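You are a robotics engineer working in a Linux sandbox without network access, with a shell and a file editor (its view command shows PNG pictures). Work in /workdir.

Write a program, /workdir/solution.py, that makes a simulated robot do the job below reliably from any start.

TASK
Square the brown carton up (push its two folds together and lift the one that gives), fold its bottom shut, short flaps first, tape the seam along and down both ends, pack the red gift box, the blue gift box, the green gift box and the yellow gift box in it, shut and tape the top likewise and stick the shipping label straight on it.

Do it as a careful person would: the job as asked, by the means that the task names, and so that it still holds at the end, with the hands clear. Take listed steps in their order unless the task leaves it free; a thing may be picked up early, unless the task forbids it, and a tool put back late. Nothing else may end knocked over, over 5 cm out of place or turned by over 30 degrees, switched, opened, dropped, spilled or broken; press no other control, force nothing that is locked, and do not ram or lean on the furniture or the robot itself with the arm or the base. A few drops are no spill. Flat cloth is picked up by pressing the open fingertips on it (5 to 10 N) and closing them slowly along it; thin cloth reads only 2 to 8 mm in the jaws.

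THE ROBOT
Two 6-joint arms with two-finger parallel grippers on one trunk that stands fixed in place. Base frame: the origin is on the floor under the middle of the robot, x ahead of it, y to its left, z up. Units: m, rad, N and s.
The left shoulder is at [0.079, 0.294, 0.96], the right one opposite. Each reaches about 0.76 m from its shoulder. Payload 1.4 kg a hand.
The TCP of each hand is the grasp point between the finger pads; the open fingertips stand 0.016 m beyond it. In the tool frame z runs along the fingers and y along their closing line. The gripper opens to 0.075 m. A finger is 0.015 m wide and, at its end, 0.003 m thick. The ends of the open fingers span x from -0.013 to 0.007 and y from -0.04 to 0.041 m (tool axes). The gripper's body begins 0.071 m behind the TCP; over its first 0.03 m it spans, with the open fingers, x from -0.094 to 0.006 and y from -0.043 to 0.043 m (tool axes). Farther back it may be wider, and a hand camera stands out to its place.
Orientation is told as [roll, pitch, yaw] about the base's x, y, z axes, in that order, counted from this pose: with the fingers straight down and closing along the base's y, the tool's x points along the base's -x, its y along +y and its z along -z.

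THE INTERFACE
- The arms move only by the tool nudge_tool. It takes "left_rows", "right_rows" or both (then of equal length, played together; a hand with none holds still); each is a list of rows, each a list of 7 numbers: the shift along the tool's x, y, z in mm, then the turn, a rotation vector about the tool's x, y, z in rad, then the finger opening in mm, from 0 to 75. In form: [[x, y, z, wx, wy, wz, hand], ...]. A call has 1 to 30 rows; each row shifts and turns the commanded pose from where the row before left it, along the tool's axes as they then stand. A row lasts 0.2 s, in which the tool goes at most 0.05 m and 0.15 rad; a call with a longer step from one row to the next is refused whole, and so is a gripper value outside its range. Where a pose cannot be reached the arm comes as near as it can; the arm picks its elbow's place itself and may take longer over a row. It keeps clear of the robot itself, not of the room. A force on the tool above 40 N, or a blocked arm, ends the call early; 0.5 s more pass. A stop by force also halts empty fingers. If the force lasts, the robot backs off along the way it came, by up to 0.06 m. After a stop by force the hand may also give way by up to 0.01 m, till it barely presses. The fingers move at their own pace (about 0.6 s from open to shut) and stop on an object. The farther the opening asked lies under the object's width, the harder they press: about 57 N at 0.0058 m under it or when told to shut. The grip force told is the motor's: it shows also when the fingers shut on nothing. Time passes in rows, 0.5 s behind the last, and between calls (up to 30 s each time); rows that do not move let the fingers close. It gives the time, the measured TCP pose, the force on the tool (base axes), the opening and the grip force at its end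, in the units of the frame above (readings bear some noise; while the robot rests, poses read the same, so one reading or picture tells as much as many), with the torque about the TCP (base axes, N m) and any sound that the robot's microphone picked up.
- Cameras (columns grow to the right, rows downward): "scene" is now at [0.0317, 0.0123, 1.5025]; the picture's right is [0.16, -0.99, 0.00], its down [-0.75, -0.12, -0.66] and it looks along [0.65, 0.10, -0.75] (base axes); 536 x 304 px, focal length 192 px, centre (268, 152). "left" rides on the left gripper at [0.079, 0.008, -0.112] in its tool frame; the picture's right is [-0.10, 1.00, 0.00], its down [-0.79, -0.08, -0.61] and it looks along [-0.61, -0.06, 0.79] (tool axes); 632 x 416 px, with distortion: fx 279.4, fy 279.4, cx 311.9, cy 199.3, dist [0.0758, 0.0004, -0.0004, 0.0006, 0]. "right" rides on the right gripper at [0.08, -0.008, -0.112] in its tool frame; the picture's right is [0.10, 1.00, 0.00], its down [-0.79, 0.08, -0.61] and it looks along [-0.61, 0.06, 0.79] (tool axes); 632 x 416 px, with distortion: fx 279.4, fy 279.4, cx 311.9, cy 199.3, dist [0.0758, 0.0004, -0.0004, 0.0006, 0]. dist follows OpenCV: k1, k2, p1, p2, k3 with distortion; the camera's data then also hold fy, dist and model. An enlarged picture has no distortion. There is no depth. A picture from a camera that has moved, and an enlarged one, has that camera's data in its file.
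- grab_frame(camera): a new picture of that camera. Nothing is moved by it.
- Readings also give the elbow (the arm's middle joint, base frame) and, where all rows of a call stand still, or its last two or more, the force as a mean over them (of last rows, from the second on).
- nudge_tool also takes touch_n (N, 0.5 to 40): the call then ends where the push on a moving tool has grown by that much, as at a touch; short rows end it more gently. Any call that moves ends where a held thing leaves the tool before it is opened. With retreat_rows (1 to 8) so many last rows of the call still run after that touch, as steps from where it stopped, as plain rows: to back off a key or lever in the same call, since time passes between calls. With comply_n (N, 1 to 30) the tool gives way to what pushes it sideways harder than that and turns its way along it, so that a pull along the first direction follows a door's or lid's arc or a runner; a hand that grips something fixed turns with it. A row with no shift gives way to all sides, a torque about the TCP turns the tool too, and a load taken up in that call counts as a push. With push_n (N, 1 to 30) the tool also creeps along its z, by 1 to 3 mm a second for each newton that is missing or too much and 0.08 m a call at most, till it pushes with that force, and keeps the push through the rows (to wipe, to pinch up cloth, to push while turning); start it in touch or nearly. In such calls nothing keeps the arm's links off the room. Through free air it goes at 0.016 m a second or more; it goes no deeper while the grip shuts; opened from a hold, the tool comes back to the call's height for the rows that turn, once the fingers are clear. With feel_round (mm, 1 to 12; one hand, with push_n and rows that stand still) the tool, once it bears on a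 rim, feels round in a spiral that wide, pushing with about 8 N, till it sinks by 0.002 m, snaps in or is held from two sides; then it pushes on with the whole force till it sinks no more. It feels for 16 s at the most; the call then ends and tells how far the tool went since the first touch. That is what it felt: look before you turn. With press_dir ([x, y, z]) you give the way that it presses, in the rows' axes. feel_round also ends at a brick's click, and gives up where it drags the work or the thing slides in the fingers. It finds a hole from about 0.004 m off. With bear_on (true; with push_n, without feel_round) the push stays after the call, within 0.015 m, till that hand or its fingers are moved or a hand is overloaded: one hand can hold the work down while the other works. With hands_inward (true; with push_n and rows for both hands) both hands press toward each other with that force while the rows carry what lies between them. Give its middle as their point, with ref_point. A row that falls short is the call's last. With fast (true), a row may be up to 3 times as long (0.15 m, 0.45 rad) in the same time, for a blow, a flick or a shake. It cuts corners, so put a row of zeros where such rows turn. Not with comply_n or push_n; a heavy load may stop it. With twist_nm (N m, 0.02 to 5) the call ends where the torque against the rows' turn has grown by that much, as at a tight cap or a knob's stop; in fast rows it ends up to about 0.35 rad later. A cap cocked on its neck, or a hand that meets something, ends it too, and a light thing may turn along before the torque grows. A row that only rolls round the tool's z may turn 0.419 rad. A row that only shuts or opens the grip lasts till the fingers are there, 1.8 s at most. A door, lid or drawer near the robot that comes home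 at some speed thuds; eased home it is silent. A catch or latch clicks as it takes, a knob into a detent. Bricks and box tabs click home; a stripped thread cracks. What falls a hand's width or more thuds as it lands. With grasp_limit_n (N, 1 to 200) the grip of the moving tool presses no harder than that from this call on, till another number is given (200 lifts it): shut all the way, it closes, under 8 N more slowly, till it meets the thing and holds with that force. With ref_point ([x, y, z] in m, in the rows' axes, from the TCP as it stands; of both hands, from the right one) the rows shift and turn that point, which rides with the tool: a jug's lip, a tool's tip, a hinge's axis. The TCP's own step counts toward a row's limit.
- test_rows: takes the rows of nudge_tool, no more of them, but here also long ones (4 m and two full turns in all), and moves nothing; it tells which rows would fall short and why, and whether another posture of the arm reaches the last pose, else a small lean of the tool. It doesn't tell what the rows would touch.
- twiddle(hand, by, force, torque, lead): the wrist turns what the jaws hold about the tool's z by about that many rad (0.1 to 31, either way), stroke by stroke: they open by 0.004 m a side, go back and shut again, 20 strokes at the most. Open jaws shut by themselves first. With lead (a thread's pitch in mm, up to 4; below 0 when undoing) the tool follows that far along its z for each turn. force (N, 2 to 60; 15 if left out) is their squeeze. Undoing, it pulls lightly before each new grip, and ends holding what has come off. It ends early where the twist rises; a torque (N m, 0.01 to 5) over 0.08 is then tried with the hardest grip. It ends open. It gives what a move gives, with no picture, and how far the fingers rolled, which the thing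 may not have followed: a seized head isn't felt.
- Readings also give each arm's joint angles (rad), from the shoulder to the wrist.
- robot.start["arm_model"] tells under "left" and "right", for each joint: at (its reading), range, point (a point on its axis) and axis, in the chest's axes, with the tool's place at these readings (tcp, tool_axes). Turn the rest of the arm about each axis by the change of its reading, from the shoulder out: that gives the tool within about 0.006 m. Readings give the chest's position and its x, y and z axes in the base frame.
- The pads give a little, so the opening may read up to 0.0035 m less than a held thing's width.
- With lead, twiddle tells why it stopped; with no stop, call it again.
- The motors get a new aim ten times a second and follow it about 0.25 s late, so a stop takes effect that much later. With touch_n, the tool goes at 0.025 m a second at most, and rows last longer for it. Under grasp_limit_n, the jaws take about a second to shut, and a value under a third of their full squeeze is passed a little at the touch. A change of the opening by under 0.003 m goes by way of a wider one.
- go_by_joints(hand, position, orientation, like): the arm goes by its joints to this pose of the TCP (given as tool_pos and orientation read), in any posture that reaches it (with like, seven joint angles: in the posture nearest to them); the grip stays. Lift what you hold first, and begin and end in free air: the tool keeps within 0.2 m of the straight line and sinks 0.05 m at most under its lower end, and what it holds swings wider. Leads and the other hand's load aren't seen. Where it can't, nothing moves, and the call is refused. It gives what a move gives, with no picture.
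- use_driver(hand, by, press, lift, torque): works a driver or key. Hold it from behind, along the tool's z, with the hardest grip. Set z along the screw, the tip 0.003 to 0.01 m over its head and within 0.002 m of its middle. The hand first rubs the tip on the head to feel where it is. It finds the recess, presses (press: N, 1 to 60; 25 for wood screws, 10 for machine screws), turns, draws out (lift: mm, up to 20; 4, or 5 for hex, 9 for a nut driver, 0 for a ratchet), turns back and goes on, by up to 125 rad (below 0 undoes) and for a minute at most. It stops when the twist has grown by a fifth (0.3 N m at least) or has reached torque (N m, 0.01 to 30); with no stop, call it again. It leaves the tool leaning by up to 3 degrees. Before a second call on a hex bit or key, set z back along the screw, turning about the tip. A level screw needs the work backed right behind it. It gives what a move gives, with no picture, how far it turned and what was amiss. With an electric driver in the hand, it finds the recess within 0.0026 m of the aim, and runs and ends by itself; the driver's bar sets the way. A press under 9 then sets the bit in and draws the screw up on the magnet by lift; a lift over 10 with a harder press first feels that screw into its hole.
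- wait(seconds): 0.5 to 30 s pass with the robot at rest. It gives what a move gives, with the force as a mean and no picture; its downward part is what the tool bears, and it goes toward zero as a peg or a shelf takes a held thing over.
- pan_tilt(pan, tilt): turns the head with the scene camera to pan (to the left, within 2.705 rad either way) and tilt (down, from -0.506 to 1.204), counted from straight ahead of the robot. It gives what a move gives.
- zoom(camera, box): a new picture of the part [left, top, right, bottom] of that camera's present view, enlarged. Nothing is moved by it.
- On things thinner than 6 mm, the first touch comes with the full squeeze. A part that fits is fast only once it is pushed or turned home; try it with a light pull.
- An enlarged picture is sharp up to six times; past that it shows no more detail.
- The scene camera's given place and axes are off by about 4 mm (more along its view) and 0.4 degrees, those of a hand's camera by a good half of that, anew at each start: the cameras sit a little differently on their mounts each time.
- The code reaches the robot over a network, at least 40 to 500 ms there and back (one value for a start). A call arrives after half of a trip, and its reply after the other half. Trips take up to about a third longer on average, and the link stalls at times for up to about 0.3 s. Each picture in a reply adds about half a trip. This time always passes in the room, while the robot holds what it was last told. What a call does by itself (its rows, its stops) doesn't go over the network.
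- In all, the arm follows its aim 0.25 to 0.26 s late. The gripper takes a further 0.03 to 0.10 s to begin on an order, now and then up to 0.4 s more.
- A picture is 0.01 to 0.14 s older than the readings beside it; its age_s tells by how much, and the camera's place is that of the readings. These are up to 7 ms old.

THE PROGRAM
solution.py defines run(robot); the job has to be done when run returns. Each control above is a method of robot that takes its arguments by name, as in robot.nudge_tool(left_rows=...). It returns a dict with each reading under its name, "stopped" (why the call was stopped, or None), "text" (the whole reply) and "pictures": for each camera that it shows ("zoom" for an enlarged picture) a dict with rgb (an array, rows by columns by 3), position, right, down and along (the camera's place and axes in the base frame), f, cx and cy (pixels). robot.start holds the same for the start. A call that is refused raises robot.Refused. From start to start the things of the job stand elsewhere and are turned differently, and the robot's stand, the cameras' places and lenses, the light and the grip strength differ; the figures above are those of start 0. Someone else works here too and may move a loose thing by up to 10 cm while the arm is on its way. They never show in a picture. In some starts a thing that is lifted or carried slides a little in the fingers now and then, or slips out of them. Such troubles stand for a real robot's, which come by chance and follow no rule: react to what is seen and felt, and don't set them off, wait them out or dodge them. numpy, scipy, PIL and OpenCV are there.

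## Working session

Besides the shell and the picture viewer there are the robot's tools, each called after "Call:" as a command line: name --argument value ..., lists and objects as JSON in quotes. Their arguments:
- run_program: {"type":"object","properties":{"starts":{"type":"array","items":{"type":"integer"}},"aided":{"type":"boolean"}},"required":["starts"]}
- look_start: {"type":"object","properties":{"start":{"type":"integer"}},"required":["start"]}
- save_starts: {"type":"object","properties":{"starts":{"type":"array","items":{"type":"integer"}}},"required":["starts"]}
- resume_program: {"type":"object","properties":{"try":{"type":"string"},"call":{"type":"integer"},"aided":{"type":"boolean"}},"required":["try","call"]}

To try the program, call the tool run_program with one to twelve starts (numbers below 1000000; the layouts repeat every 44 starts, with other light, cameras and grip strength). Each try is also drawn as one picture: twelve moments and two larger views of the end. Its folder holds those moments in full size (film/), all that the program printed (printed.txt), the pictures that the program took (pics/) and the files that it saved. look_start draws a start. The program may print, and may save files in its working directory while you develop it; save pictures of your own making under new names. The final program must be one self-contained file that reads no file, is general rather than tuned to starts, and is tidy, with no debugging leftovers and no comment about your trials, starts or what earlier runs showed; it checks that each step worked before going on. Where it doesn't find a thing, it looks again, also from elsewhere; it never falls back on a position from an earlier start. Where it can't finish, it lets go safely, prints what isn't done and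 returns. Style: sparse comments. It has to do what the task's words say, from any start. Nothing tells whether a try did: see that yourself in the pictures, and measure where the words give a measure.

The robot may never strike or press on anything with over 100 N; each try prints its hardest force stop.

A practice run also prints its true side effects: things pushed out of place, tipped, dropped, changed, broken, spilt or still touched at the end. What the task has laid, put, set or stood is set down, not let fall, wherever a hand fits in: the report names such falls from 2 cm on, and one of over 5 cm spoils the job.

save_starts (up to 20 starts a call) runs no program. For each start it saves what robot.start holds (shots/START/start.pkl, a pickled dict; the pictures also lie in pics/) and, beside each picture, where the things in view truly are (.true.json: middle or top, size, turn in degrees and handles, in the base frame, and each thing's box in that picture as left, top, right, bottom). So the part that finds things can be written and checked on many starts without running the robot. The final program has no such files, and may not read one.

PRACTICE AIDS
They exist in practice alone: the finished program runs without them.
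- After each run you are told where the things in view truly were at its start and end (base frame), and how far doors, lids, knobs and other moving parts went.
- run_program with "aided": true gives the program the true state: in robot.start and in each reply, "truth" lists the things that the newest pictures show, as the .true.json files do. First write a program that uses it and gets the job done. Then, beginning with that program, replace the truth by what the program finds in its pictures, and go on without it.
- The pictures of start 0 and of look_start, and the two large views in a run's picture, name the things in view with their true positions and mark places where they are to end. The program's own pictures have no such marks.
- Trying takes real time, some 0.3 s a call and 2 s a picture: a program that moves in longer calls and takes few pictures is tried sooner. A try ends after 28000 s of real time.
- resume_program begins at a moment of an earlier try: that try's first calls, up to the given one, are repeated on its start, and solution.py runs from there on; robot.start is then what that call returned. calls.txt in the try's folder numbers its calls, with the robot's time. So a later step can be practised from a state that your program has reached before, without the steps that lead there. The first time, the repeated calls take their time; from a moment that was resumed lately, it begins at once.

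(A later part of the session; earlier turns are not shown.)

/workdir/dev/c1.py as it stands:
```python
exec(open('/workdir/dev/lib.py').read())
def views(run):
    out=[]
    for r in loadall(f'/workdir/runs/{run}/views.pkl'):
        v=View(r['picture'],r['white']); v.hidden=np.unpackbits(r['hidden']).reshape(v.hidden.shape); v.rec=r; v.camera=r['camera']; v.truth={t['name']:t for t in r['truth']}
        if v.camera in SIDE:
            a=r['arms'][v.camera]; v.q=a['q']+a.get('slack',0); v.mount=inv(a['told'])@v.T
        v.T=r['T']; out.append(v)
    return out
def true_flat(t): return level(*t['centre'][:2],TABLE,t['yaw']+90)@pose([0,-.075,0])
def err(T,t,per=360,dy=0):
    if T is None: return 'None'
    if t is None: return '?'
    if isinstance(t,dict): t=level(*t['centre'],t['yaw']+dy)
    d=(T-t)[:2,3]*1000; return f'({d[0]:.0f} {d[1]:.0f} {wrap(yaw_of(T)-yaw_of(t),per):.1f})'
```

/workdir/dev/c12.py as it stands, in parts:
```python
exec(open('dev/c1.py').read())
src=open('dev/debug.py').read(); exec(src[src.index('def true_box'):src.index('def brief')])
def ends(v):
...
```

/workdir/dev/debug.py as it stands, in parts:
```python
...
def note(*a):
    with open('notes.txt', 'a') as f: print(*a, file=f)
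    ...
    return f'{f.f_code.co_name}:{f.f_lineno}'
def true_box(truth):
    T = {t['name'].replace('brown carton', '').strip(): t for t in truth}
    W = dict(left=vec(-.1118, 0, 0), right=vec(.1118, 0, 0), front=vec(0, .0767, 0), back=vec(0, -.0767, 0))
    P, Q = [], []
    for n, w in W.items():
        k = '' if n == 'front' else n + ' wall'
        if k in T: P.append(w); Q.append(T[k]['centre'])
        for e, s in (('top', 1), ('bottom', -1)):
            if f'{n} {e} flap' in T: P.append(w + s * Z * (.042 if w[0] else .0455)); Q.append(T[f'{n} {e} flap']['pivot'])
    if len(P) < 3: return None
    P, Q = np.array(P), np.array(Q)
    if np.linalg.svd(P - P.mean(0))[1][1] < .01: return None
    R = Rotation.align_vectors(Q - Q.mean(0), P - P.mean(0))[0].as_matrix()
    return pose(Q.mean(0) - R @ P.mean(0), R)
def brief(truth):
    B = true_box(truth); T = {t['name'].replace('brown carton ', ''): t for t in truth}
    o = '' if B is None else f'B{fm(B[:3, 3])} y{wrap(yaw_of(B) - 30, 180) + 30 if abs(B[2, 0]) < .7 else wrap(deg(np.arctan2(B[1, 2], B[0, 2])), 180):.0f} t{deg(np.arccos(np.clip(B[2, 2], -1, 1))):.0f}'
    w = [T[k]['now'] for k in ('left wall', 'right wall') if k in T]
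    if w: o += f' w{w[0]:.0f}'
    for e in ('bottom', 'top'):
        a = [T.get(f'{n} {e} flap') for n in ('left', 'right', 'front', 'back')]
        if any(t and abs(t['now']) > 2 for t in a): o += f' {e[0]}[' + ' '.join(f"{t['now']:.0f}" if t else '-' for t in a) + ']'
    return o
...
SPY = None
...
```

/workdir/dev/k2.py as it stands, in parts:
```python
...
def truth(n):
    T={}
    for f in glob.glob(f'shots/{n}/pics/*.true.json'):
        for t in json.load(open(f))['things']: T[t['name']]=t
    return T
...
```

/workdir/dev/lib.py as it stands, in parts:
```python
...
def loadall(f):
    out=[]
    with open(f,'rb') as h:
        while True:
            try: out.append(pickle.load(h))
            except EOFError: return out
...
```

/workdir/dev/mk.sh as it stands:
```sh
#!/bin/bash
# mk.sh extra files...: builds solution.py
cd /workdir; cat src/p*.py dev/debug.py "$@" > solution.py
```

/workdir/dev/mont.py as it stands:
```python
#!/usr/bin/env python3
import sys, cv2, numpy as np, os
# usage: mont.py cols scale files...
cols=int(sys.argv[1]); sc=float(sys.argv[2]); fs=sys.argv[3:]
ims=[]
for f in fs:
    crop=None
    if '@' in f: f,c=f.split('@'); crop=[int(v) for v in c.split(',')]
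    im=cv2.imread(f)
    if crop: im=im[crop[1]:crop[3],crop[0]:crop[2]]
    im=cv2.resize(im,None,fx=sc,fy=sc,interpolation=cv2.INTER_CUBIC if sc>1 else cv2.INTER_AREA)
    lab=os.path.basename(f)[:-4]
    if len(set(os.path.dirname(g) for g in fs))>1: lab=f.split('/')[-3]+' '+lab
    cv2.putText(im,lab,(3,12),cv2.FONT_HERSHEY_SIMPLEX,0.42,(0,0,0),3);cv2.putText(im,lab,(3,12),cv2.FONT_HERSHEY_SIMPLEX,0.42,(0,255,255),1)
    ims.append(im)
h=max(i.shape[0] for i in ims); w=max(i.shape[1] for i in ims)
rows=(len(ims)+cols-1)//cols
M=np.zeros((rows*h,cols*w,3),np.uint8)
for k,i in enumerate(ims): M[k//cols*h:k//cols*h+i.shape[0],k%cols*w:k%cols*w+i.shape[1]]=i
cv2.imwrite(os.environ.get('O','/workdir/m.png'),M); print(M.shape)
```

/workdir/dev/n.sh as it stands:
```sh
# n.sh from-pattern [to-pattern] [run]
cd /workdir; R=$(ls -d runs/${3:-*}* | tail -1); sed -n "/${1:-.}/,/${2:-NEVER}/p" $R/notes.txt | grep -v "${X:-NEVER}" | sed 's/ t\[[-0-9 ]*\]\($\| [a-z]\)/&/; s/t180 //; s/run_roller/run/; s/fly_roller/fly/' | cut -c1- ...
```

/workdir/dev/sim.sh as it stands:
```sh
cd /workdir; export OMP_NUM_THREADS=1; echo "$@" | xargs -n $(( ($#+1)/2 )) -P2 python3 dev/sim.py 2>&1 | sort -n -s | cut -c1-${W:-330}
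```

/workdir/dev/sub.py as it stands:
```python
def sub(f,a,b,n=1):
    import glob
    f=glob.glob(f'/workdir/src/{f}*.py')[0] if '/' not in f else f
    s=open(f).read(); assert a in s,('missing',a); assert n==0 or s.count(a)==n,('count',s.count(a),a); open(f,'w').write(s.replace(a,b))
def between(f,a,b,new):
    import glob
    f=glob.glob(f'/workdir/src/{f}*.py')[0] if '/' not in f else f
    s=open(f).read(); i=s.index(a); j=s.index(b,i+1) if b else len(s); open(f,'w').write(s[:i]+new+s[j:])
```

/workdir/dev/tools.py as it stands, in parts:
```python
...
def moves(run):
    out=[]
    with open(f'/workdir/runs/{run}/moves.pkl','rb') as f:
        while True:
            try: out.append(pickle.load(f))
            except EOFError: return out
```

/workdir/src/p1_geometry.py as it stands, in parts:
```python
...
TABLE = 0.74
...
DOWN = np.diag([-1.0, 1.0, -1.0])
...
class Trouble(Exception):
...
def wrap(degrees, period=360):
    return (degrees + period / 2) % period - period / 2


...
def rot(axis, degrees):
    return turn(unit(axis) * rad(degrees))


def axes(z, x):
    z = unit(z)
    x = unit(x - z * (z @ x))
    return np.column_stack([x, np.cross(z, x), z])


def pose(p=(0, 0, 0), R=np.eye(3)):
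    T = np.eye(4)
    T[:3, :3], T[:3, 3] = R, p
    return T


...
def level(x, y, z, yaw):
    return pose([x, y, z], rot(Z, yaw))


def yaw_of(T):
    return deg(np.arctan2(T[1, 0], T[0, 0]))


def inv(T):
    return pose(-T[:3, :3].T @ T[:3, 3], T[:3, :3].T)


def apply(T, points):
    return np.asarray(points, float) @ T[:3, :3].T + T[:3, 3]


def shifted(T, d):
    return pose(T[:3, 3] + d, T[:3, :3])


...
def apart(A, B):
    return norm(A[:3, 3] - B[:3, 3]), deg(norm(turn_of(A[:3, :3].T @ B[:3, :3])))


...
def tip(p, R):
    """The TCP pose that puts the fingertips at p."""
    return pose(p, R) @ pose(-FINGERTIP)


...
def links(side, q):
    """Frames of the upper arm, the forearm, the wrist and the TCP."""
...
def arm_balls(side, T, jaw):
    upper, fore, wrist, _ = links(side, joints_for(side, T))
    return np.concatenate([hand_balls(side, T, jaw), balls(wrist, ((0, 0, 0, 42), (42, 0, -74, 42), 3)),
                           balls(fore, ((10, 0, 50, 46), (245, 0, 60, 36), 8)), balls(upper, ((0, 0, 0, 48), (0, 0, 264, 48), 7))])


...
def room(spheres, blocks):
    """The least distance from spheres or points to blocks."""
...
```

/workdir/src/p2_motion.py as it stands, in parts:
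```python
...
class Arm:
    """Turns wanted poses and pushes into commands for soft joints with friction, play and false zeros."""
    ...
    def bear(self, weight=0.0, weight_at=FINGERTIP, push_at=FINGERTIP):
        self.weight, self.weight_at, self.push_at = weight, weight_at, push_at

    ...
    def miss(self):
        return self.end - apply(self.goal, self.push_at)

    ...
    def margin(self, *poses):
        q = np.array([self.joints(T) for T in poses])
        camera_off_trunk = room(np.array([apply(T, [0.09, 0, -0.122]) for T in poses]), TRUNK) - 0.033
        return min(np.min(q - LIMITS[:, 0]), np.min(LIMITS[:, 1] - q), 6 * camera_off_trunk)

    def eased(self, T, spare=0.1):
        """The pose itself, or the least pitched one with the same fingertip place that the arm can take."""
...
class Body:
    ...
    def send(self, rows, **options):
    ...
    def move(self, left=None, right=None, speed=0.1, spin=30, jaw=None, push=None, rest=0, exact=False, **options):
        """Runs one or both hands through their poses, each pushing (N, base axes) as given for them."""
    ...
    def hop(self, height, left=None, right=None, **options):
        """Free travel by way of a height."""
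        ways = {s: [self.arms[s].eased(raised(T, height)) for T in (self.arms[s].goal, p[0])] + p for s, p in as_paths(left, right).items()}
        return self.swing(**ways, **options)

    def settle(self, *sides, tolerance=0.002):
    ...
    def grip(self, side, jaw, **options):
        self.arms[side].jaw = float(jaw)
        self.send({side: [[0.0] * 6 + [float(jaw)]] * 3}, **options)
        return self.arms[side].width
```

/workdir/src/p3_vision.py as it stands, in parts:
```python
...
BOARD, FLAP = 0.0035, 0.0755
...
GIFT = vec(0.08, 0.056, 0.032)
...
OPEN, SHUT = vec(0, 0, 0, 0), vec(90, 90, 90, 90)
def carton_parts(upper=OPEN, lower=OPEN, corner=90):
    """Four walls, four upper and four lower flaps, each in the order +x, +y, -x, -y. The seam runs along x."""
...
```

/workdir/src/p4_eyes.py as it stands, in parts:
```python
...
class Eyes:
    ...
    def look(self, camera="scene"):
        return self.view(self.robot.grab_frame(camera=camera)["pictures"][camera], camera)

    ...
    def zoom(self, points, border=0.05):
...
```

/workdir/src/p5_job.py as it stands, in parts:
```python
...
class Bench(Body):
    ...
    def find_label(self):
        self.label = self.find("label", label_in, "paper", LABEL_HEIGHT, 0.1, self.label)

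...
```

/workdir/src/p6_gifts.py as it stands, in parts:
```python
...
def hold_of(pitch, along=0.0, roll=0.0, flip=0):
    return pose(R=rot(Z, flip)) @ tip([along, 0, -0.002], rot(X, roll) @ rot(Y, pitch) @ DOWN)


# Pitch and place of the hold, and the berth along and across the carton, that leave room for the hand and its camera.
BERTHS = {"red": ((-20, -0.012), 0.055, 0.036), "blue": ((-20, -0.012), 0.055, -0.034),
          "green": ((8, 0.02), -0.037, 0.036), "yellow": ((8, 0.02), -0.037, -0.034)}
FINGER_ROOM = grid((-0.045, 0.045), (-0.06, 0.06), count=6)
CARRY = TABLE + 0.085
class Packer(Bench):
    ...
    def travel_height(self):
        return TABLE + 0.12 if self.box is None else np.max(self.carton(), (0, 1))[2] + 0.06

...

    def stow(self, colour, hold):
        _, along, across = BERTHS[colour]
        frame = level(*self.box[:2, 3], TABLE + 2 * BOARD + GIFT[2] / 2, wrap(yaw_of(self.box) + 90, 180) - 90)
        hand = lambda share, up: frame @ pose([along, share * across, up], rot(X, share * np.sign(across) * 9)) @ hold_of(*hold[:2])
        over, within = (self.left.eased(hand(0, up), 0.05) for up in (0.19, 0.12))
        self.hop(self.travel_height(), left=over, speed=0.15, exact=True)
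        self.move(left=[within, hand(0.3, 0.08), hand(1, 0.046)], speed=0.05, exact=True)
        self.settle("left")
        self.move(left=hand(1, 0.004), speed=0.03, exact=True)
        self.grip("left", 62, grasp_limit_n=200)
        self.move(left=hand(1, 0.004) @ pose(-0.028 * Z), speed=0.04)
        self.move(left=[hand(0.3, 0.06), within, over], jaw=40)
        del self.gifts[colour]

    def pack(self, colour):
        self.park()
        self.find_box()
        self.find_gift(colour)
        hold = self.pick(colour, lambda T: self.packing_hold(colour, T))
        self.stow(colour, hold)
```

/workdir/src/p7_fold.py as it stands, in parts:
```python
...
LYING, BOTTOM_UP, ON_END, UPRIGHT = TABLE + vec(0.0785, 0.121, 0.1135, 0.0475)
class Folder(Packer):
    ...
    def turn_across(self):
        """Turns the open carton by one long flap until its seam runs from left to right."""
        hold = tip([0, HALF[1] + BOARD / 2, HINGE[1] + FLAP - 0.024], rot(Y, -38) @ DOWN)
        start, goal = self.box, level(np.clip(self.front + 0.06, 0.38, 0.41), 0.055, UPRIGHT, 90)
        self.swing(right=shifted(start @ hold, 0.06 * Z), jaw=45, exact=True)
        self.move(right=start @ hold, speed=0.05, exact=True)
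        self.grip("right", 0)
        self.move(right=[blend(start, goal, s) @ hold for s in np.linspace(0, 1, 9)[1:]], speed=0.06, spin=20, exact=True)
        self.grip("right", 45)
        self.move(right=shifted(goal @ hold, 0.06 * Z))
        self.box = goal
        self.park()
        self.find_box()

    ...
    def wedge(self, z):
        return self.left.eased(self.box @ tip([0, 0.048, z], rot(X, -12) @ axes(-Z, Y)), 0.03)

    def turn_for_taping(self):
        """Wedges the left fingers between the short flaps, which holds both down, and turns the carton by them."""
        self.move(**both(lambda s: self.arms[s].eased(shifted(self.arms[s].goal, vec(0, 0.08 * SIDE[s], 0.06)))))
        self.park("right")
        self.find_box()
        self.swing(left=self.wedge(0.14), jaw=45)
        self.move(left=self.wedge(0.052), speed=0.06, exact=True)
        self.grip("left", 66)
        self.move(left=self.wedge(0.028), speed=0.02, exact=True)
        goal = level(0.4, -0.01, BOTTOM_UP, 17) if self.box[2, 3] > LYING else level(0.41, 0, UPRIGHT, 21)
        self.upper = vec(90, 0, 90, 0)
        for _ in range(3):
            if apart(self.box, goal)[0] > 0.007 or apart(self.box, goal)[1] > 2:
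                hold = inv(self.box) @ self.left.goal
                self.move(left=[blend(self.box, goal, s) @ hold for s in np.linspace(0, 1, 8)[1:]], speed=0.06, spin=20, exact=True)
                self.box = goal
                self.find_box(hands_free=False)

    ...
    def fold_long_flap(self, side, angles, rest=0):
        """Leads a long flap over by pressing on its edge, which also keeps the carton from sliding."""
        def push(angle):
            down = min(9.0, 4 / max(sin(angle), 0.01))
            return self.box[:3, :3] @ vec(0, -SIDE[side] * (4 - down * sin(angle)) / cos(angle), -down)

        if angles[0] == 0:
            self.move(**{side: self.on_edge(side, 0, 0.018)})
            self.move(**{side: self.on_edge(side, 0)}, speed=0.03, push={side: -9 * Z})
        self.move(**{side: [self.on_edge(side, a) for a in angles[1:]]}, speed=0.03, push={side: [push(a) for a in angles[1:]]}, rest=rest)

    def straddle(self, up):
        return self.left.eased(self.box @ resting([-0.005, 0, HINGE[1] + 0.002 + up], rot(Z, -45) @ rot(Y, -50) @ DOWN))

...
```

View /workdir/m.png

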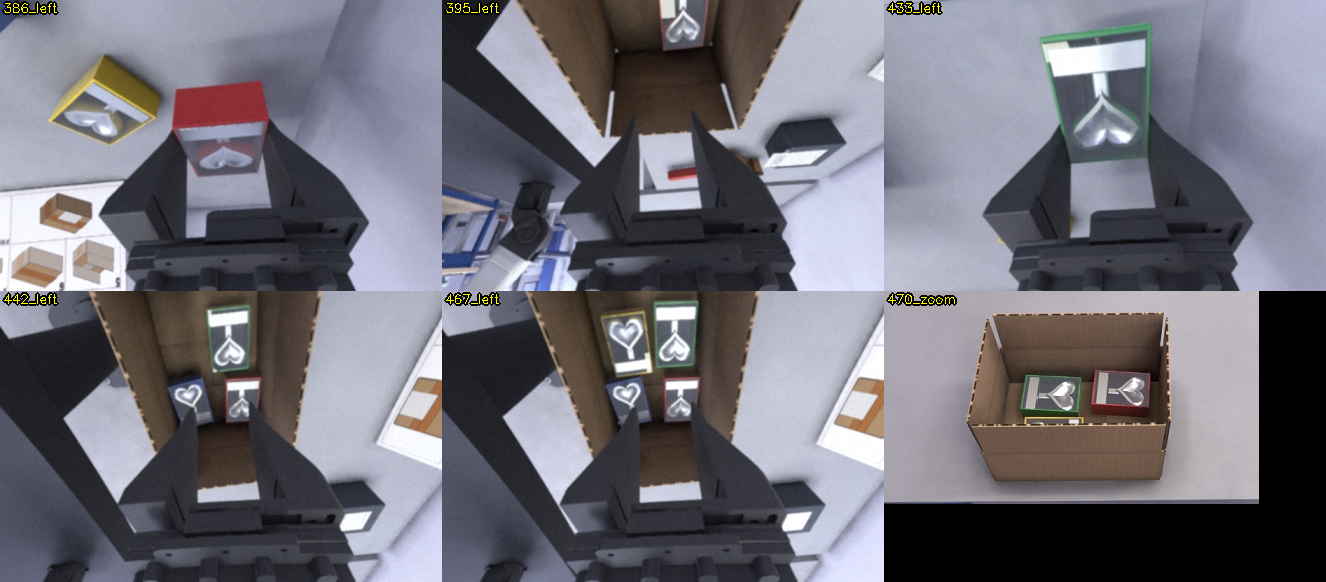

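```bash
cd /workdir && cat > /tmp/e.py <<'E'
exec(open('/workdir/dev/sub.py').read())
between('p6','BERTHS = ','FINGER_ROOM','''BERTHS = {"red": ((-20, -0.012), 0.063, 1), "blue": ((-20, -0.012), 0.063, -1),
          "green": ((12, 0.018), -0.033, 1), "yellow": ((12, 0.018), -0.033, -1)}
''')
between('p6','    def stow','    def pack(','''    def stow(self, colour, hold):
        _, along, wall = BERTHS[colour]
        frame = level(*self.box[:2, 3], TABLE + 2 * BOARD + GIFT[2] / 2, wrap(yaw_of(self.box) + 90, 180) - 90)
        hand = lambda share, up: frame @ pose([along, share * wall * 0.04, up], rot(X, share * wall * 13)) @ hold_of(*hold[:2])
        over, within = (self.left.eased(hand(0, up), 0.05) for up in (0.19, 0.12))
        self.left.bear(1.5)
        self.hop(self.travel_height(), left=over, speed=0.15, exact=True)
        self.move(left=[within, hand(0.3, 0.08)], speed=0.06)
        for share in (1, 1.12, 1.24):
            self.move(left=hand(share, 0.048), speed=0.04, exact=True)
            self.move(left=hand(share, 0.006), speed=0.03, exact=True)
            if self.left.miss[2] < 0.009:
                break
        self.left.bear()
        self.send({"left": [[0.0] * 6 + [jaw] for jaw in (50.0, 54.0, 58.0, 62.0)]})
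        self.move(left=hand(share, 0.006) @ pose(-0.03 * Z), speed=0.04, jaw=62)
        self.move(left=[hand(0.3, 0.065), within, over], jaw=40)
        del self.gifts[colour]

''')
sub('p7','''        self.move(left=self.wedge(0.028), speed=0.02, exact=True)
''','''        push = -4 * Z
        for _ in range(3):
            self.move(left=self.wedge(0.028), speed=0.02, push={"left": push}, rest=2)
            if self.left.miss[2] < 0.003:
                break
            push = np.maximum(push - 900 * self.left.miss[2] * Z, -14)
''')
sub('p7','speed=0.06, spin=20, exact=True)\n                self.box = goal','speed=0.06, spin=20, push={"left": push / 2}, exact=True)\n                self.box = goal')
sub('p7','''push={side: [push(a) for a in angles[1:]]}, rest=rest)
''','''push={side: [push(a) for a in angles[1:]]}, rest=rest)
        if self.arms[side].miss[2] > 0.017:
            raise Trouble("a long flap does not fold")
''')
E
python3 /tmp/e.py; cat > dev/x6.py <<'E'
def lab(job,tag):
    l=SPY.truth.get('shipping label'); note('  ##',tag,l and {k:v for k,v in l.items() if k not in('name','box')},[k for k in SPY.truth if 'label' in k])
def pinch(T,tilt,back=0.,up=0.): return T@tip([-.057+.016-back,0,up],rot(Y,tilt)@axes(X,-Y))
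def after(job):
    job.find_label(); L=job.label
    job.hop(.95,right=pinch(L,15,.05,.005),jaw=30,exact=True); job.eyes.look('right'); lab(job,'before')
    job.move(right=pinch(L,15),speed=.03,exact=True); job.settle('right'); job.eyes.look('right'); job.eyes.zoom(L[:3,3],.12)
    job.grip('right',0); job.eyes.look('right'); lab(job,'pinched')
    job.move(right=pinch(L,15,.03,.015),speed=.02); job.eyes.look('right'); lab(job,'pull')
    job.move(right=pinch(L,15,.06,.08),speed=.04); job.eyes.look('right'); job.eyes.zoom(L[:3,3]+[-.06,0,.08],.12); lab(job,'up')
E
dev/mk.sh dev/x6.py; SKIP=clear W=900 dev/sim.sh 1 | grep -v True
```

```text
1 [ 0.42 -0.07] rbgy 791s 288c cpu7  fold_long_flap:209/arms10
```

Call:
resume_program --try "042_start1" --call 325 --aided true

```text
start 1: the program ran to its end; ended at 1113 s after 202 calls; force stops 0; side effects: parcel label is still touched; picture: runs/044_start1/film.png
truly, at the start (base frame, m): brown carton middle [0.46, -0.015, 0.742], turned -90.0 degrees; red gift box middle [0.641, 0.076, 0.756], turned -118.0 degrees; brown carton inside top [0.42, -0.015, 0.818], turned -90.0 degrees; blue gift box middle [0.428, 0.309, 0.756], turned 133.0 degrees; green gift box middle [0.363, 0.186, 0.756], turned -14.0 degrees; yellow gift box middle [0.493, 0.156, 0.756], turned -106.0 degrees; shipping label middle [0.68, -0.37, 0.815], turned -90.0 degrees; brown carton back bottom flap middle [0.376, -0.165, 0.751], turned to 0.0 degrees (shut 90.0, open 0.0); brown carton front bottom flap middle [0.376, -0.015, 0.742], turned to 0.0 degrees (shut 90.0, open 0.0); brown carton left bottom flap middle [0.38, 0.02, 0.748], turned to 0.0 degrees (shut 90.0, open 0.0); brown carton back wall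 middle [0.46, -0.165, 0.751], turned to 178.0 degrees (shut 90.0, open 0.0); brown carton left wall middle [0.46, 0.02, 0.748], turned to 2.0 degrees (shut 90.0, open 0.0); brown carton back top flap middle [0.544, -0.165, 0.751], turned to 0.0 degrees (shut 90.0, open 0.0); brown carton front top flap middle [0.544, -0.015, 0.742], turned to 0.0 degrees (shut 90.0, open 0.0); brown carton left top flap middle [0.54, 0.02, 0.748], turned to 0.0 degrees (shut 90.0, open 0.0)
truly, at the end (base frame, m): brown carton middle [0.376, 0.071, 0.787], turned 22.0 degrees; yellow gift box middle [0.405, 0.031, 0.762], turned -67.0 degrees; shipping label middle [0.612, -0.364, 0.866], turned -89.0 degrees; red tape gun middle [0.503, -0.496, 0.769], turned 10.0 degrees; label feeder middle [0.706, -0.37, 0.777], turned -90.0 degrees; brown carton back top flap middle [0.414, -0.038, 0.833], turned to 90.0 degrees (shut 90.0, open 0.0); brown carton left top flap middle [0.335, -0.03, 0.829], turned to 90.0 degrees (shut 90.0, open 0.0); brown carton left wall middle [0.299, -0.043, 0.787], turned to 92.3 degrees (shut 90.0, open 0.0); brown carton front top flap middle [0.391, 0.036, 0.833], turned to 90.3 degrees (shut 90.0, open 0.0)
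truly, parts that move: brown carton back bottom flap turns from 90 (shut) to 0 (open) degrees: 0 at the start, 0 to 90 on the way, 90 at the end; brown carton front bottom flap turns from 90 (shut) to 0 (open) degrees: 0 at the start, 0 to 90 on the way, 90 at the end; brown carton left bottom flap turns from 90 (shut) to 0 (open) degrees: 0 at the start, 0 to 89.7 on the way, 89.7 at the end; brown carton back wall turns from 90 (shut) to 0 (open) degrees: 178 at the start, 87.6 to 178 on the way, 87.7 at the end; brown carton left wall turns from 90 (shut) to 0 (open) degrees: 2 at the start, 2 to 92.4 on the way, 92.3 at the end; brown carton back top flap turns from 90 (shut) to 0 (open) degrees: 0 at the start, -1.5 to 90.3 on the way, 90 at the end; brown carton front top flap turns from 90 (shut) to 0 (open) degrees: 0 at the start, -2.1 to 90.3 on the way, 90.3 at the end; brown carton left top flap turns from 90 (shut) to 0 (open) degrees: 0 at the start, -1.9 to 124.4 on the way, 90 at the end
3 12 (5, True)
```

```bash
cd /workdir; X="park\|found" W=190 bash dev/n.sh "== 10" "== 14" | sed 's/ b\[[-0-9 ]*\]//; s/ w9.//; s/ |.*//; s/ l([-0-9 ]*)//' | grep -v "pick\|box\|==\|stow:10[23][01]" ; X="park\|take_gun\|put_gun\|fold_long\|box" bash dev/n.sh "== 15" | sed 's/ b\[[-0-9 ]*\]//; s/ t\[9[-0-9 ]*\]//;s/ t\[-[-0-9 ]*\]//; s/ t0 w9.//'; L=($(ls runs/044_start1/pics/*right.png)); Z=($(ls runs/044_start1/pics/*zoom.png));  python3 dev/mont.py 3 0.75 ${L[0]} ${L[1]} ${L[3]} ${L[4]} ${Z[-1]} ${Z[-4]}
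```

```text
 #338 stow:1033 e(-2 1 -3) F(-1 1 -2) w56 r(58 37 45)t14 B(384 44 788) y88 t0
 #339 stow:1034 e(-0 0 2) F(-3 2 0) w56 r(58 38 9)t14 B(385 43 788) y88 t0
 #340 stow:1038 e(-0 0 2) F(-1 0 1) w62 r(57 32 0)t0 B(392 41 788) y89 t0
 #341 stow:1039 e(-3 -0 -5) F(3 -2 -2) w62 r(56 28 0)t0 B(392 41 788) y89 t0
 #342 stow:1040 e(1 1 -11) F(-1 -1 -2) w40 r(56 28 0)t0 B(392 41 788) y89 t0
 #358 stow:1033 e(0 4 -3) F(-0 0 -2) w56 r(55 29 1)t0 b(56 -37 44)t14 B(389 42 788) y90 t0
 #359 stow:1034 e(0 4 9) F(-1 1 2) w56 r(56 29 0)t0 b(57 -37 14)t13 B(389 42 788) y90 t0
 #360 stow:1038 e(2 2 9) F(-0 1 1) w62 r(61 42 0)t0 b(56 -32 1)t0 B(383 42 788) y91 t0
 #361 stow:1039 e(-3 1 -5) F(-0 -0 -2) w62 r(61 42 0)t0 b(56 -32 1)t0 B(383 42 788) y91 t0
 #362 stow:1040 e(2 4 -8) F(-2 2 -2) w40 r(61 42 0)t0 b(56 -32 1)t0 B(383 42 788) y91 t0
 #376 stow:1033 e(-4 1 -3) F(-0 0 -0) w56 r(60 41 0)t0 b(55 -33 1)t0 g(-36 34 49)t12 B(383 41 788) y91 t0
 #377 stow:1034 e(-2 -1 3) F(-3 -0 -2) w56 r(60 42 0)t0 b(56 -32 1)t0 g(-34 34 12)t13 B(385 41 788) y92 t0
   > the left forearm leant on something, up to 10 N
 #378 stow:1038 e(-1 -0 3) F(-2 0 1) w62 r(60 39 0)t0 b(58 -37 1)t0 g(-33 29 0)t5 B(392 42 788) y91 t0
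 #379 stow:1039 e(-1 2 -6) F(-1 0 -1) w62 r(60 39 0)t0 b(58 -37 1)t0 g(-33 29 0)t5 B(392 42 788) y91 t0
 #380 stow:1040 e(-1 -1 -3) F(-0 -0 -0) w40 r(60 39 0)t0 b(58 -37 1)t0 g(-33 29 0)t5 B(392 42 788) y91 t0
 #396 stow:1033 e(3 5 0) F(1 0 -0) w56 r(60 39 1)t0 b(59 -37 0)t0 g(-33 28 0)t5 y(-35 -35 49)t12 B(391 41 788) y91 t0 t[- -1 -2 -1]
   > the left forearm leant on something, up to 9 N
 #397 stow:1034 e(14 -6 18) F(-2 3 1) w56 r(60 40 0)t0 b(59 -37 1)t0 g(-31 30 0)t5 y(-23 -25 23)t11 B(391 41 788) y91 t0
   > the left forearm leant on something, up to 7 N
 #398 stow:1033 e(4 3 -5) F(1 -0 -1) w56 r(60 40 1)t0 b(59 -37 0)t0 g(-32 31 0)t5 y(-30 -37 44)t14 B(389 41 788) y90 t0
   > the left forearm leant on something, up to 9 N
 #399 stow:1034 e(15 -9 18) F(-0 -0 1) w56 r(59 39 1)t2 b(62 -36 3)t2 g(-31 30 1)t5 y(-20 -28 24)t12 B(390 41 789) y89 t1
   > the left forearm leant on something, up to 8 N
 #400 stow:1033 e(6 -1 -4) F(2 -2 -1) w56 r(60 40 0)t0 b(62 -36 0)t0 g(-32 30 0)t5 y(-27 -38 43)t15 B(388 41 788) y89 t0
   > the left forearm leant on something, up to 10 N
 #401 stow:1034 e(18 -12 18) F(-1 2 0) w56 r(60 39 1)t2 b(66 -36 4)t2 g(-31 30 1)t5 y(-16 -29 23)t14 B(389 41 790) y89 t2
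   > the left forearm leant on something, up to 9 N
 #402 stow:1038 e(18 -12 18) F(0 1 2) w62 r(60 39 0)t0 b(67 -34 0)t0 g(-33 37 0)t5 y(-14 -30 -1)t3 B(388 41 788) y88 t0
   > the left forearm leant on something, up to 4 N
 #403 stow:1039 e(7 -4 -2) F(-5 4 -0) w62 r(60 40 0)t0 b(67 -34 1)t0 g(-33 38 0)t5 y(-14 -29 -1)t3 B(388 41 788) y89 t0
 #404 stow:1040 e(2 -0 -3) F(3 -4 1) w40 r(60 40 0)t0 b(67 -34 1)t0 g(-33 38 0)t5 y(-14 -29 -1)t3 B(388 41 788) y89 t0
== 15 wedge2 @414 882s
 #415 turn_for_taping:1220 l(389 194 923) e(4 -0 -3) F(0 0 -2) w0 r(389 -110 922) e(4 -4 -4) F(0 1 -2) w0 B(388 41 788) y89 t[74 74 -1 -1]
 #418 turn_for_taping:1223 l(337 45 923) e(0 1 -5) F(2 -1 1) w45 B(388 41 788) y89 t[74 74 -1 -1]
 #419 turn_for_taping:1224 l(338 47 836) e(1 3 -4) F(-0 0 -2) w45 B(388 41 788) y89 t[74 74 -1 -1]
 #420 turn_for_taping:1225 l(338 47 836) e(1 2 -4) F(-0 0 2) w65 B(388 41 788) y89 t[74 74 -1 -1]
 #421 turn_for_taping:1228 l(338 47 823) e(1 3 7) F(-2 1 11) w61 B(388 41 788) y89 t[83 83 -1 -1]
 #422 turn_for_taping:1228 l(332 52 789) e(-5 8 -26) F(2 -1 3) w66 B(383 46 788) y89 t[110 108 -1 -1]
 #423 turn_for_taping:1237 l(384 53 793) e(-8 8 -23) F(0 0 -3) w64 B(405 5 789) y22 t1 w92 t[106 108 -1 -]
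 #425 turn_for_taping:1237 l(391 50 792) e(-11 14 -23) F(0 0 -3) w65 B(410 1 789) y19 t1 w92 t[106 109 -1 -]
== 16 long2 @427 911s
== 17 tape2 @450 969s
   found tape gun (504 -484 769) 10
 #458 tape_seam:1420 r(548 54 869) e(-2 -7 -14) F(-1 1 -5) w22 B(412 2 787) y20
 #460 fly:1374 (-136 8 -51) p71 d(0 0) T(-131 9 -59) B(412 2 787) y20
 #461 bear_down:1377 l(409 6 841) e(3 2 -1) F(-1 -1 11) w75 B(412 2 787) y20
 #462 run:1365 (-123 6 -50) p75 d(0 0) T(-126 9 -56) B(412 2 787) y20
 #463 run:1365 (-110 4 -45) p75 d(5 -2) T(-127 8 -50) B(403 -1 787) y21 t0
 #464 run:1365 (-110 3 -37) p76 d(9 -3) T(-126 9 -43) B(402 -1 787) y21 rip
 #465 run:1365 (-110 2 -25) p76 d(13 -4) T(-126 7 -31) B(402 -1 787) y21 rip
 #466 run:1365 (-108 0 -17) p72 d(15 -5) T(-124 6 -24) B(402 -1 787) y21
 #467 run:1365 (-110 -0 -0) p71 d(18 -5) T(-124 6 -6) B(402 -1 787) y21 rip
 #468 bear_down:1377 l(410 8 841) e(4 4 -2) F(-1 0 12) w75 B(402 -1 787) y21
 #469 fly:1374 (-112 4 21) p68 d(0 0) T(-124 10 13) B(402 -1 787) y21
 #471 fly:1374 (-93 7 19) p66 d(0 0) T(-96 5 15) B(402 -1 787) y21 rip
 #472 run:1365 (-93 4 15) p65 d(0 0) T(-94 1 12) B(402 -1 787) y21 rip
 #473 run:1365 (-91 3 13) p60 d(-2 -2) T(-93 1 11) B(402 -1 787) y21 rip
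 #474 tape_top:1395 l(376 23 868) e(2 3 -5) F(3 -2 -1) w75 B(402 -1 787) y21
 #475 tape_top:1396 l(401 155 876) e(-0 1 -5) F(-2 -0 0) w40 B(402 -1 787) y21
 #477 run:1365 (-75 2 15) p58 d(0 -3) T(-78 2 12) B(402 -1 787) y21
 #478 run:1365 (-53 2 14) p56 d(3 -4) T(-56 1 11) B(402 -1 787) y21 rip, rip
 #479 run:1365 (-35 1 13) p52 d(5 -4) T(-38 1 12) B(403 -1 787) y22
 #480 run:1365 (-15 -0 12) p50 d(6 -4) T(-19 -1 11) B(403 -1 787) y22 rip, rip
 #481 run:1365 (3 0 11) p47 d(7 -4) T(1 -2 11) B(403 -1 787) y22 rip
 #482 run:1365 (18 2 11) p45 d(8 -4) T(15 -1 11) B(403 -1 787) y22
 #483 run:1365 (37 2 10) p44 d(10 -5) T(33 -1 12) B(403 -1 787) y22 rip
 #484 tape_top:1400 l(450 37 856) e(-2 2 -6) F(-3 2 0) w40 B(402 -1 787) y21
 #485 tape_top:1401 l(450 40 841) e(-2 6 -0) F(-2 5 17) w40 B(402 -1 787) y21
 #487 run:1365 (54 3 10) p43 d(11 -6) T(54 3 11) B(402 -1 787) y21 rip, rip
 #488 run:1365 (74 -0 10) p42 d(13 -7) T(75 1 10) B(402 -1 787) y21 rip
 #489 run:1365 (90 -1 8) p40 d(14 -7) T(88 0 11) B(402 -1 787) y21
 #490 run:1365 (102 0 9) p39 d(14 -6) T(102 0 11) B(402 -1 787) y21 rip
 #491 fly:1374 (141 4 -20) p41 d(0 0) T(140 9 -21) B(402 -1 787) y21
 #492 bear_down:1377 l(449 40 840) e(-2 6 -1) F(-1 4 20) w40 B(402 -1 787) y21
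 #493 run:1365 (124 6 -11) p37 d(0 0) T(127 9 -16) B(402 -1 787) y21 rip
 #494 run:1365 (123 6 -19) p38 d(-0 -2) T(127 8 -26) B(402 -1 787) y21 rip
 #495 run:1365 (123 6 -28) p39 d(-1 -4) T(127 8 -34) B(402 -1 787) y21
 #496 run:1365 (123 6 -38) p40 d(-1 -6) T(126 8 -42) B(402 -1 787) y21 rip
 #497 run:1365 (125 4 -47) p36 d(-2 -8) T(127 6 -51) B(402 -1 787) y21 snap, rip
 #498 run:1365 (122 2 -52) p39 d(-3 -9) T(128 2 -57) B(402 -1 787) y21 rip
 #499 bear_down:1377 l(449 41 839) e(-2 6 -2) F(-3 4 18) w40 B(402 -1 787) y21
 #500 fly:1374 (153 4 27) p43 d(0 0) T(153 6 26) B(402 -1 787) y21
 #501 tape_seam:1423 l(455 37 879) e(4 2 -3) F(0 0 -2) w40 B(402 -1 787) y21
 #503 tape_seam:1425 r(401 -5 903) e(-1 -8 -8) F(-2 -1 -5) w22 B(402 -1 787) y21 snap
== end @512 1093s
   found label (680 -364 815) 1
 #514 after:1572 r(591 -370 821) e(2 -6 1) F(1 -0 -1) w30 B(402 -1 787) y21
  ## before {'centre': [0.68, -0.37, 0.815], 'size': [0.076, 0.114, 0.0], 'yaw': -90.0, 'tilt': 0, 'foot_top_z': [0.814, 0.816]} ['shipping label', 'label feeder']
 #516 after:1573 r(640 -370 817) e(1 -6 2) F(0 -1 -0) w30 B(402 -0 787) y21
 #517 after:1573 r(639 -370 815) e(-0 -6 0) F(0 -1 1) w30 B(402 -1 787) y21
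 #518 after:1573 r(639 -370 816) e(-0 -7 1) F(-0 0 0) w30 B(402 -0 787) y21
 #521 after:1574 r(641 -371 825) e(1 -7 10) F(-2 -0 1) w0 B(402 -0 787) y21
  ## pinched {'centre': [0.681, -0.37, 0.82], 'size': [0.076, 0.114, 0.0], 'yaw': -90.0, 'tilt': 0, 'foot_top_z': [0.815, 0.825]} ['shipping label', 'label feeder']
 #523 after:1575 r(608 -368 827) e(-1 -4 -3) F(2 -0 -3) w0 B(402 -1 787) y21
  ## pull {'centre': [0.649, -0.366, 0.822], 'size': [0.076, 0.114, 0.0], 'yaw': -89.0, 'tilt': 2, 'foot_top_z': [0.815, 0.828]} ['shipping label', 'label feeder']
 #525 after:1576 r(578 -367 893) e(-1 -3 -2) F(3 0 -2) w0 B(402 -1 787) y22
  ## up {'centre': [0.613, -0.364, 0.867], 'size': [0.076, 0.114, 0.0], 'yaw': -89.0, 'tilt': 31, 'foot_top_z': [0.841, 0.893]} ['shipping label', 'label feeder']
(624, 1422, 3)
```

View /workdir/m.png

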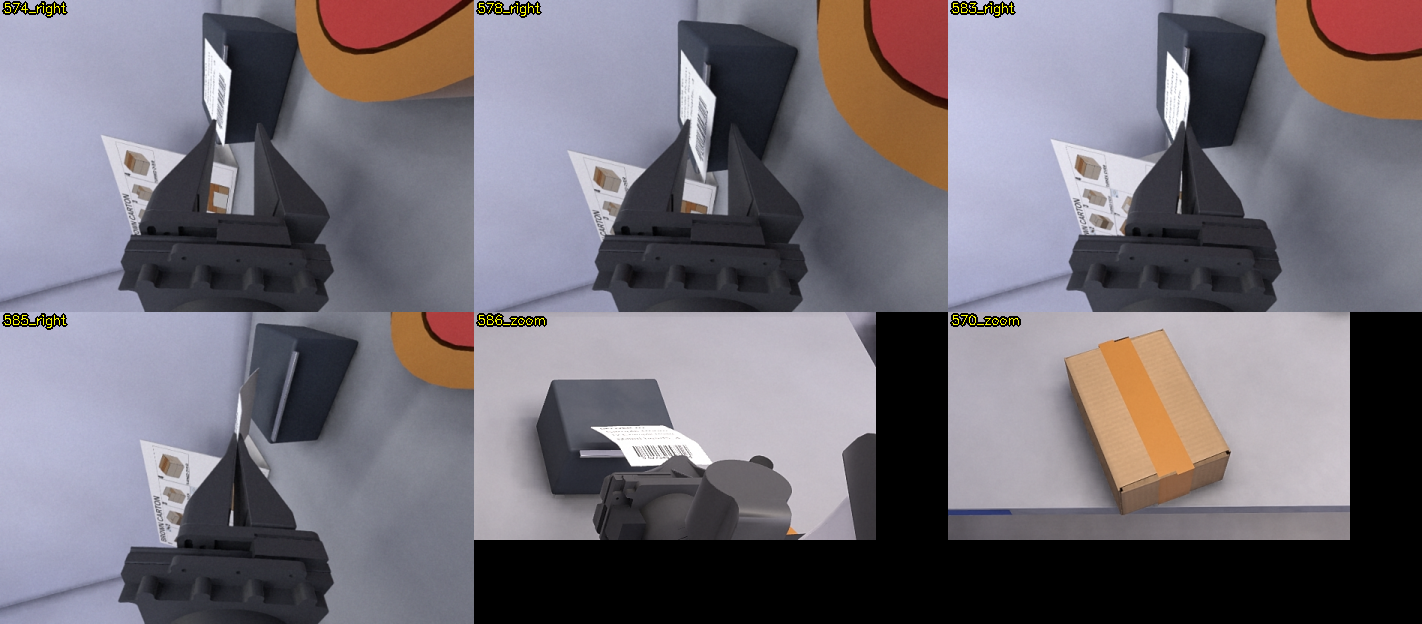

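```bash
cd /workdir && python3 dev/mont.py 1 3 runs/044_start1/pics/570_zoom.png@120,10,360,285; grep -n "497\|498" runs/044_start1/calls.txt | head -3; python3 - <<'E'
exec(open('dev/c1.py').read())
for m in loadall('runs/044_start1/moves.pkl'):
    if 494<=m['call']<=499:
        g=[t for t in m['truth'] if t['name']=='red tape gun']; a=m['arms']['right']
        print(m['call'],len(m['rows'].get('right',[])),g and (g[0]['yaw'],g[0]['tilt'],g[0]['centre'],g[0]['handles']),a['q'],apart(a['goal'],a['command']))
E
```

```text
(825, 720, 3)
497:497 1057.0 s nudge_tool
498:498 1058.4 s nudge_tool
494 3 (21.0, 89, [0.214, -0.081, 0.938], [[0.136, -0.112, 0.984]]) [ 0.2652 -0.2646  2.8797 -0.0655  0.2616  1.2556] (np.float64(0.02916374401719745), np.float64(14.564122449770315))
495 3 (21.0, 89, [0.216, -0.08, 0.931], [[0.139, -0.11, 0.978]]) [ 0.2671 -0.2115  2.8848 -0.1206  0.2646  1.27  ] (np.float64(0.025138410579012345), np.float64(13.846116890674697))
496 3 (21.0, 89, [0.217, -0.08, 0.923], [[0.14, -0.11, 0.97]]) [ 0.265  -0.15    2.8913 -0.172   0.263   1.2604] (np.float64(0.0247138735508679), np.float64(13.905678300018726))
497 4 (24.0, 89, [0.211, -0.085, 0.91], [[0.133, -0.119, 0.953]]) [ 0.2362 -0.0487  2.8849 -0.1216  0.2198  1.0502] (np.float64(0.028030060276179478), np.float64(16.35203347073201))
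498 4 (25.0, 90, [0.216, -0.081, 0.908], [[0.142, -0.116, 0.955]]) [ 0.2459 -0.0002  2.8391 -0.0926  0.2151  1.0679] (np.float64(0.041639237201913044), np.float64(17.23949095941894))
499 0 (25.0, 90, [0.217, -0.081, 0.908], [[0.142, -0.116, 0.955]]) [ 0.2462  0.0008  2.8383 -0.0927  0.2147  1.0698] (np.float64(0.041639237201913044), np.float64(17.23949095941894))
```

View /workdir/m.png

```text
The path /workdir/m.png does not exist. Please provide a valid path.
```

```bash
cd /workdir && sed -i '/os.remove/d' dev/lib.py; python3 dev/mont.py 1 2.5 runs/044_start1/pics/570_zoom.png@120,10,360,285
```

```text
(688, 600, 3)
```

View /workdir/m.png

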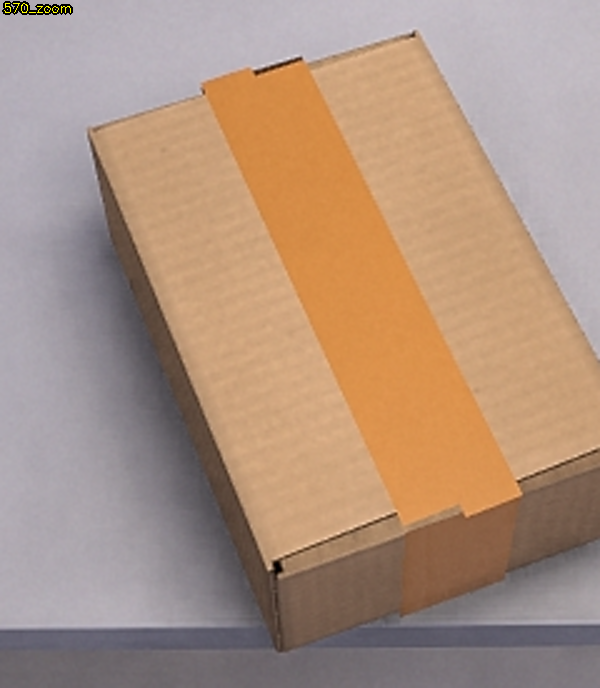

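```bash
cd /workdir && python3 - <<'E'
exec(open('dev/c1.py').read())
src=open('dev/debug.py').read(); exec(src[src.index('def true_box'):src.index('def brief')])
for run,calls in (('043',(341,364,386,387,409)),('044',(339,359,377,378,396,397,398,401))):
  for m in loadall(f'runs/{run}_start1/moves.pkl'):
    if m['call'] in calls:
        a=Arm.__new__(Arm); a.__dict__=m['arms']['left']; B=true_box(m['truth']); P=apply(B,carton_parts(OPEN,SHUT))[:8]
        S=arm_balls('left',a.at,a.width); d=np.array([room(S[i:i+1],P) for i in range(len(S))])*1000
        G={'cyl':(0,4),'brk':(4,10),'cam':(10,11),'body':(11,14),'fing':(14,46),'wrist':(46,49),'fore':(49,57)}
        up,fo,wr,_=links('left',a.q)
        print(run,m['call'],' '.join(f'{k}{d[i:j].min():.0f}' for k,(i,j) in G.items()),a.q,fo[:3,3],wr[:3,3], apply(inv(B),S[10,:3]))
E
ls runs/044_start1/film; grep -o "chest.*" runs/044_start1/calls.txt | head -2
```

```text
043 341 cyl30 brk23 cam0 body17 fing1 wrist23 fore87 [ 0.6731  0.7634  1.6229  0.4764  1.3703 -0.9084] [0.2184 0.1737 1.1507] [0.3838 0.0418 1.0135] [ 0.0938 -0.0211  0.0753]
043 364 cyl28 brk22 cam-1 body18 fing-3 wrist23 fore97 [ 0.6728  0.7894  1.5378  0.7728  1.1955 -0.8715] [0.2222 0.1707 1.1459] [0.3938 0.034  1.0214] [0.0953 0.0138 0.078 ]
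043 386 cyl29 brk30 cam6 body23 fing3 wrist6 fore88 [ 0.7144  0.9213  1.3451  0.9011  1.7571 -0.8325] [0.2339 0.1491 1.1197] [0.4051 0.0007 1.0087] [ 0.0899 -0.0124  0.1257]
043 387 cyl34 brk29 cam4 body24 fing5 wrist6 fore88 [ 0.7147  0.922   1.3435  0.9002  1.7571 -0.8344] [0.234  0.149  1.1195] [0.4052 0.0005 1.0088] [ 0.0913 -0.0087  0.1254]
043 409 cyl26 brk35 cam15 body25 fing-2 wrist15 fore100 [ 0.7231  0.9365  1.2389  1.2127  1.5539 -0.826 ] [0.2344 0.1461 1.1164] [ 0.4111 -0.0099  1.0265] [0.0923 0.0054 0.1424]
044 339 cyl35 brk30 cam7 body11 fing2 wrist35 fore83 [ 0.6976  0.738   1.6624  0.3915  1.4189 -0.9015] [0.2115 0.173  1.1553] [0.3722 0.0384 1.0151] [ 0.0872 -0.0212  0.0795]
044 359 cyl31 brk30 cam7 body10 fing-2 wrist23 fore107 [ 0.6856  0.8302  1.4336  0.8688  1.1517 -0.8217] [0.2263 0.164  1.1381] [0.4019 0.0204 1.0278] [0.0871 0.0102 0.0841]
044 377 cyl22 brk43 cam19 body16 fing4 wrist-5 fore80 [ 0.7579  0.9598  1.2757  0.9467  1.856  -0.744 ] [0.2316 0.1376 1.1115] [ 0.3985 -0.0204  1.0076] [ 0.079  -0.007   0.1344]
044 378 cyl21 brk44 cam20 body16 fing7 wrist-6 fore79 [ 0.7576  0.9585  1.2765  0.9466  1.8584 -0.7536] [0.2315 0.1378 1.1117] [ 0.3985 -0.0202  1.0079] [0.0781 0.0005 0.1347]
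044 396 cyl29 brk62 cam46 body18 fing-2 wrist18 fore107 [ 0.746   1.0276  0.9984  1.4721  1.5647 -0.8088] [0.2407 0.133  1.0965] [ 0.4216 -0.0342  1.0427] [ 0.0803 -0.0003  0.1714]
044 397 cyl24 brk50 cam28 body12 fing4 wrist2 fore90 [ 0.7468  1.047   1.0362  1.3484  1.5628 -0.8092] [0.2424 0.1311 1.092 ] [ 0.4207 -0.0339  1.0242] [ 0.0769 -0.002   0.1459]
044 398 cyl29 brk58 cam40 body17 fing-1 wrist12 fore101 [ 0.7467  1.0388  0.9933  1.4726  1.5431 -0.8175] [0.2417 0.1319 1.0939] [ 0.4223 -0.0353  1.0386] [ 0.0795 -0.0008  0.1643]
044 401 cyl21 brk50 cam26 body7 fing1 wrist1 fore88 [ 0.7492  1.063   1.0031  1.3762  1.5192 -0.8231] [0.2436 0.1293 1.0884] [ 0.4223 -0.037   1.0247] [0.0743 0.0022 0.1405]
00_676s.png
01_714s.png
02_752s.png
03_793s.png
04_836s.png
05_881s.png
06_881s.png
07_928s.png
08_978s.png
09_1031s.png
10_1087s.png
11_1113s.png
```

```bash
cd /workdir && cat > /tmp/e.py <<'E'
exec(open('/workdir/dev/sub.py').read())
sub('p1','((0, 0, 0, 42), (42, 0, -74, 42), 3)','((0, 0, 0, 42), (44, 0, -74, 46), 3)')
E
python3 /tmp/e.py; cat > /tmp/a.py <<'E'
exec(open('dev/c1.py').read())
st=pickle.load(open('shots/1/start.pkl','rb')); L=Arm('left',st)
for yaw in (90,78):
 x,y=.385,.05
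 frame=level(x,y,.763,yaw-180); box=level(x,y,UPRIGHT,yaw); P=apply(box,carton_parts(OPEN,SHUT))[:8]
 for wall in (1,-1):
  print(yaw,wall)
  for pitch in (0,4,8,12):
    o=[]
    for u in (-.055,-.04,-.025,-.01,0):
      H=frame@pose([u,wall*.038,.011],rot(X,wall*12))@tip([0,0,.002],rot(Y,pitch)@DOWN); S=arm_balls('left',H,56)
      o.append(f"{room(S[10:11],P)*1000:3.0f}/{room(S[46:],P)*1000:3.0f}")
    print('  ',pitch,' '.join(o),round(L.margin(shifted(H,.04*Z)),2))
E
python3 /tmp/a.py; bash dev/n.sh "== 5" "== 6" 042 | sed -n 6,9p
```

```text
90 1
   0  17/ 21   3/ 21  -8/ 21  -4/ 22   4/ 22 0.74
   4  10/ 16  -0/ 17  -2/ 17   7/ 17  16/ 11 0.67
   8   6/ 11   3/ 12   7/ 12  19/  4  27/  0 0.58
   12   7/  6   9/  6  18/  0  30/ -7  39/ -9 0.5
90 -1
   0  17/  9   2/ 10 -11/ 10  -6/ 11   3/ 11 0.36
   4   9/  7  -3/  8  -5/  8   5/  7  15/ -0 0.29
   8   4/  5  -1/  6   5/  5  17/ -6  26/-12 0.22
   12   4/  4   6/  4  16/ -9  28/-19  37/-22 0.14
78 1
   0  17/ 19   3/ 19  -8/ 19  -4/ 20   4/ 20 0.79
   4  10/ 15  -0/ 15  -2/ 15   7/ 15  16/ 16 0.74
   8   6/ 10   3/ 10   7/ 10  19/ 10  27/  4 0.67
   12   7/  4   9/  5  18/  5  30/ -3  39/ -6 0.61
78 -1
   0  17/  5   2/  6 -11/  6  -6/  7   3/  7 0.35
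   4   9/  3  -3/  4  -5/  4   5/  5  15/  4 0.31
   8   4/  1  -1/  2   5/  2  17/ -2  26/ -9 0.25
   12   4/ -1   6/ -0  16/ -4  28/-15  37/-20 0.2
 #204 turn_for_taping:1220 l(378 -23 907) e(0 -0 -6) F(2 -1 1) w45 B(428 -28 861) y88 w90 b[80 80 0 0]
 #205 turn_for_taping:1221 l(378 -23 907) e(0 -0 -6) F(1 -1 3) w64 B(428 -28 861) y88 w90 b[80 80 0 0]
 #206 turn_for_taping:1222 l(379 -23 899) e(1 -1 10) F(-0 1 4) w62 B(428 -28 861) y88 w90 b[85 85 -1 0]
 #207 turn_for_taping:1224 l(404 20 896) e(-1 -6 7) F(0 -0 4) w61 B(424 -27 861) y21 w91 b[87 87 -1 0]
```

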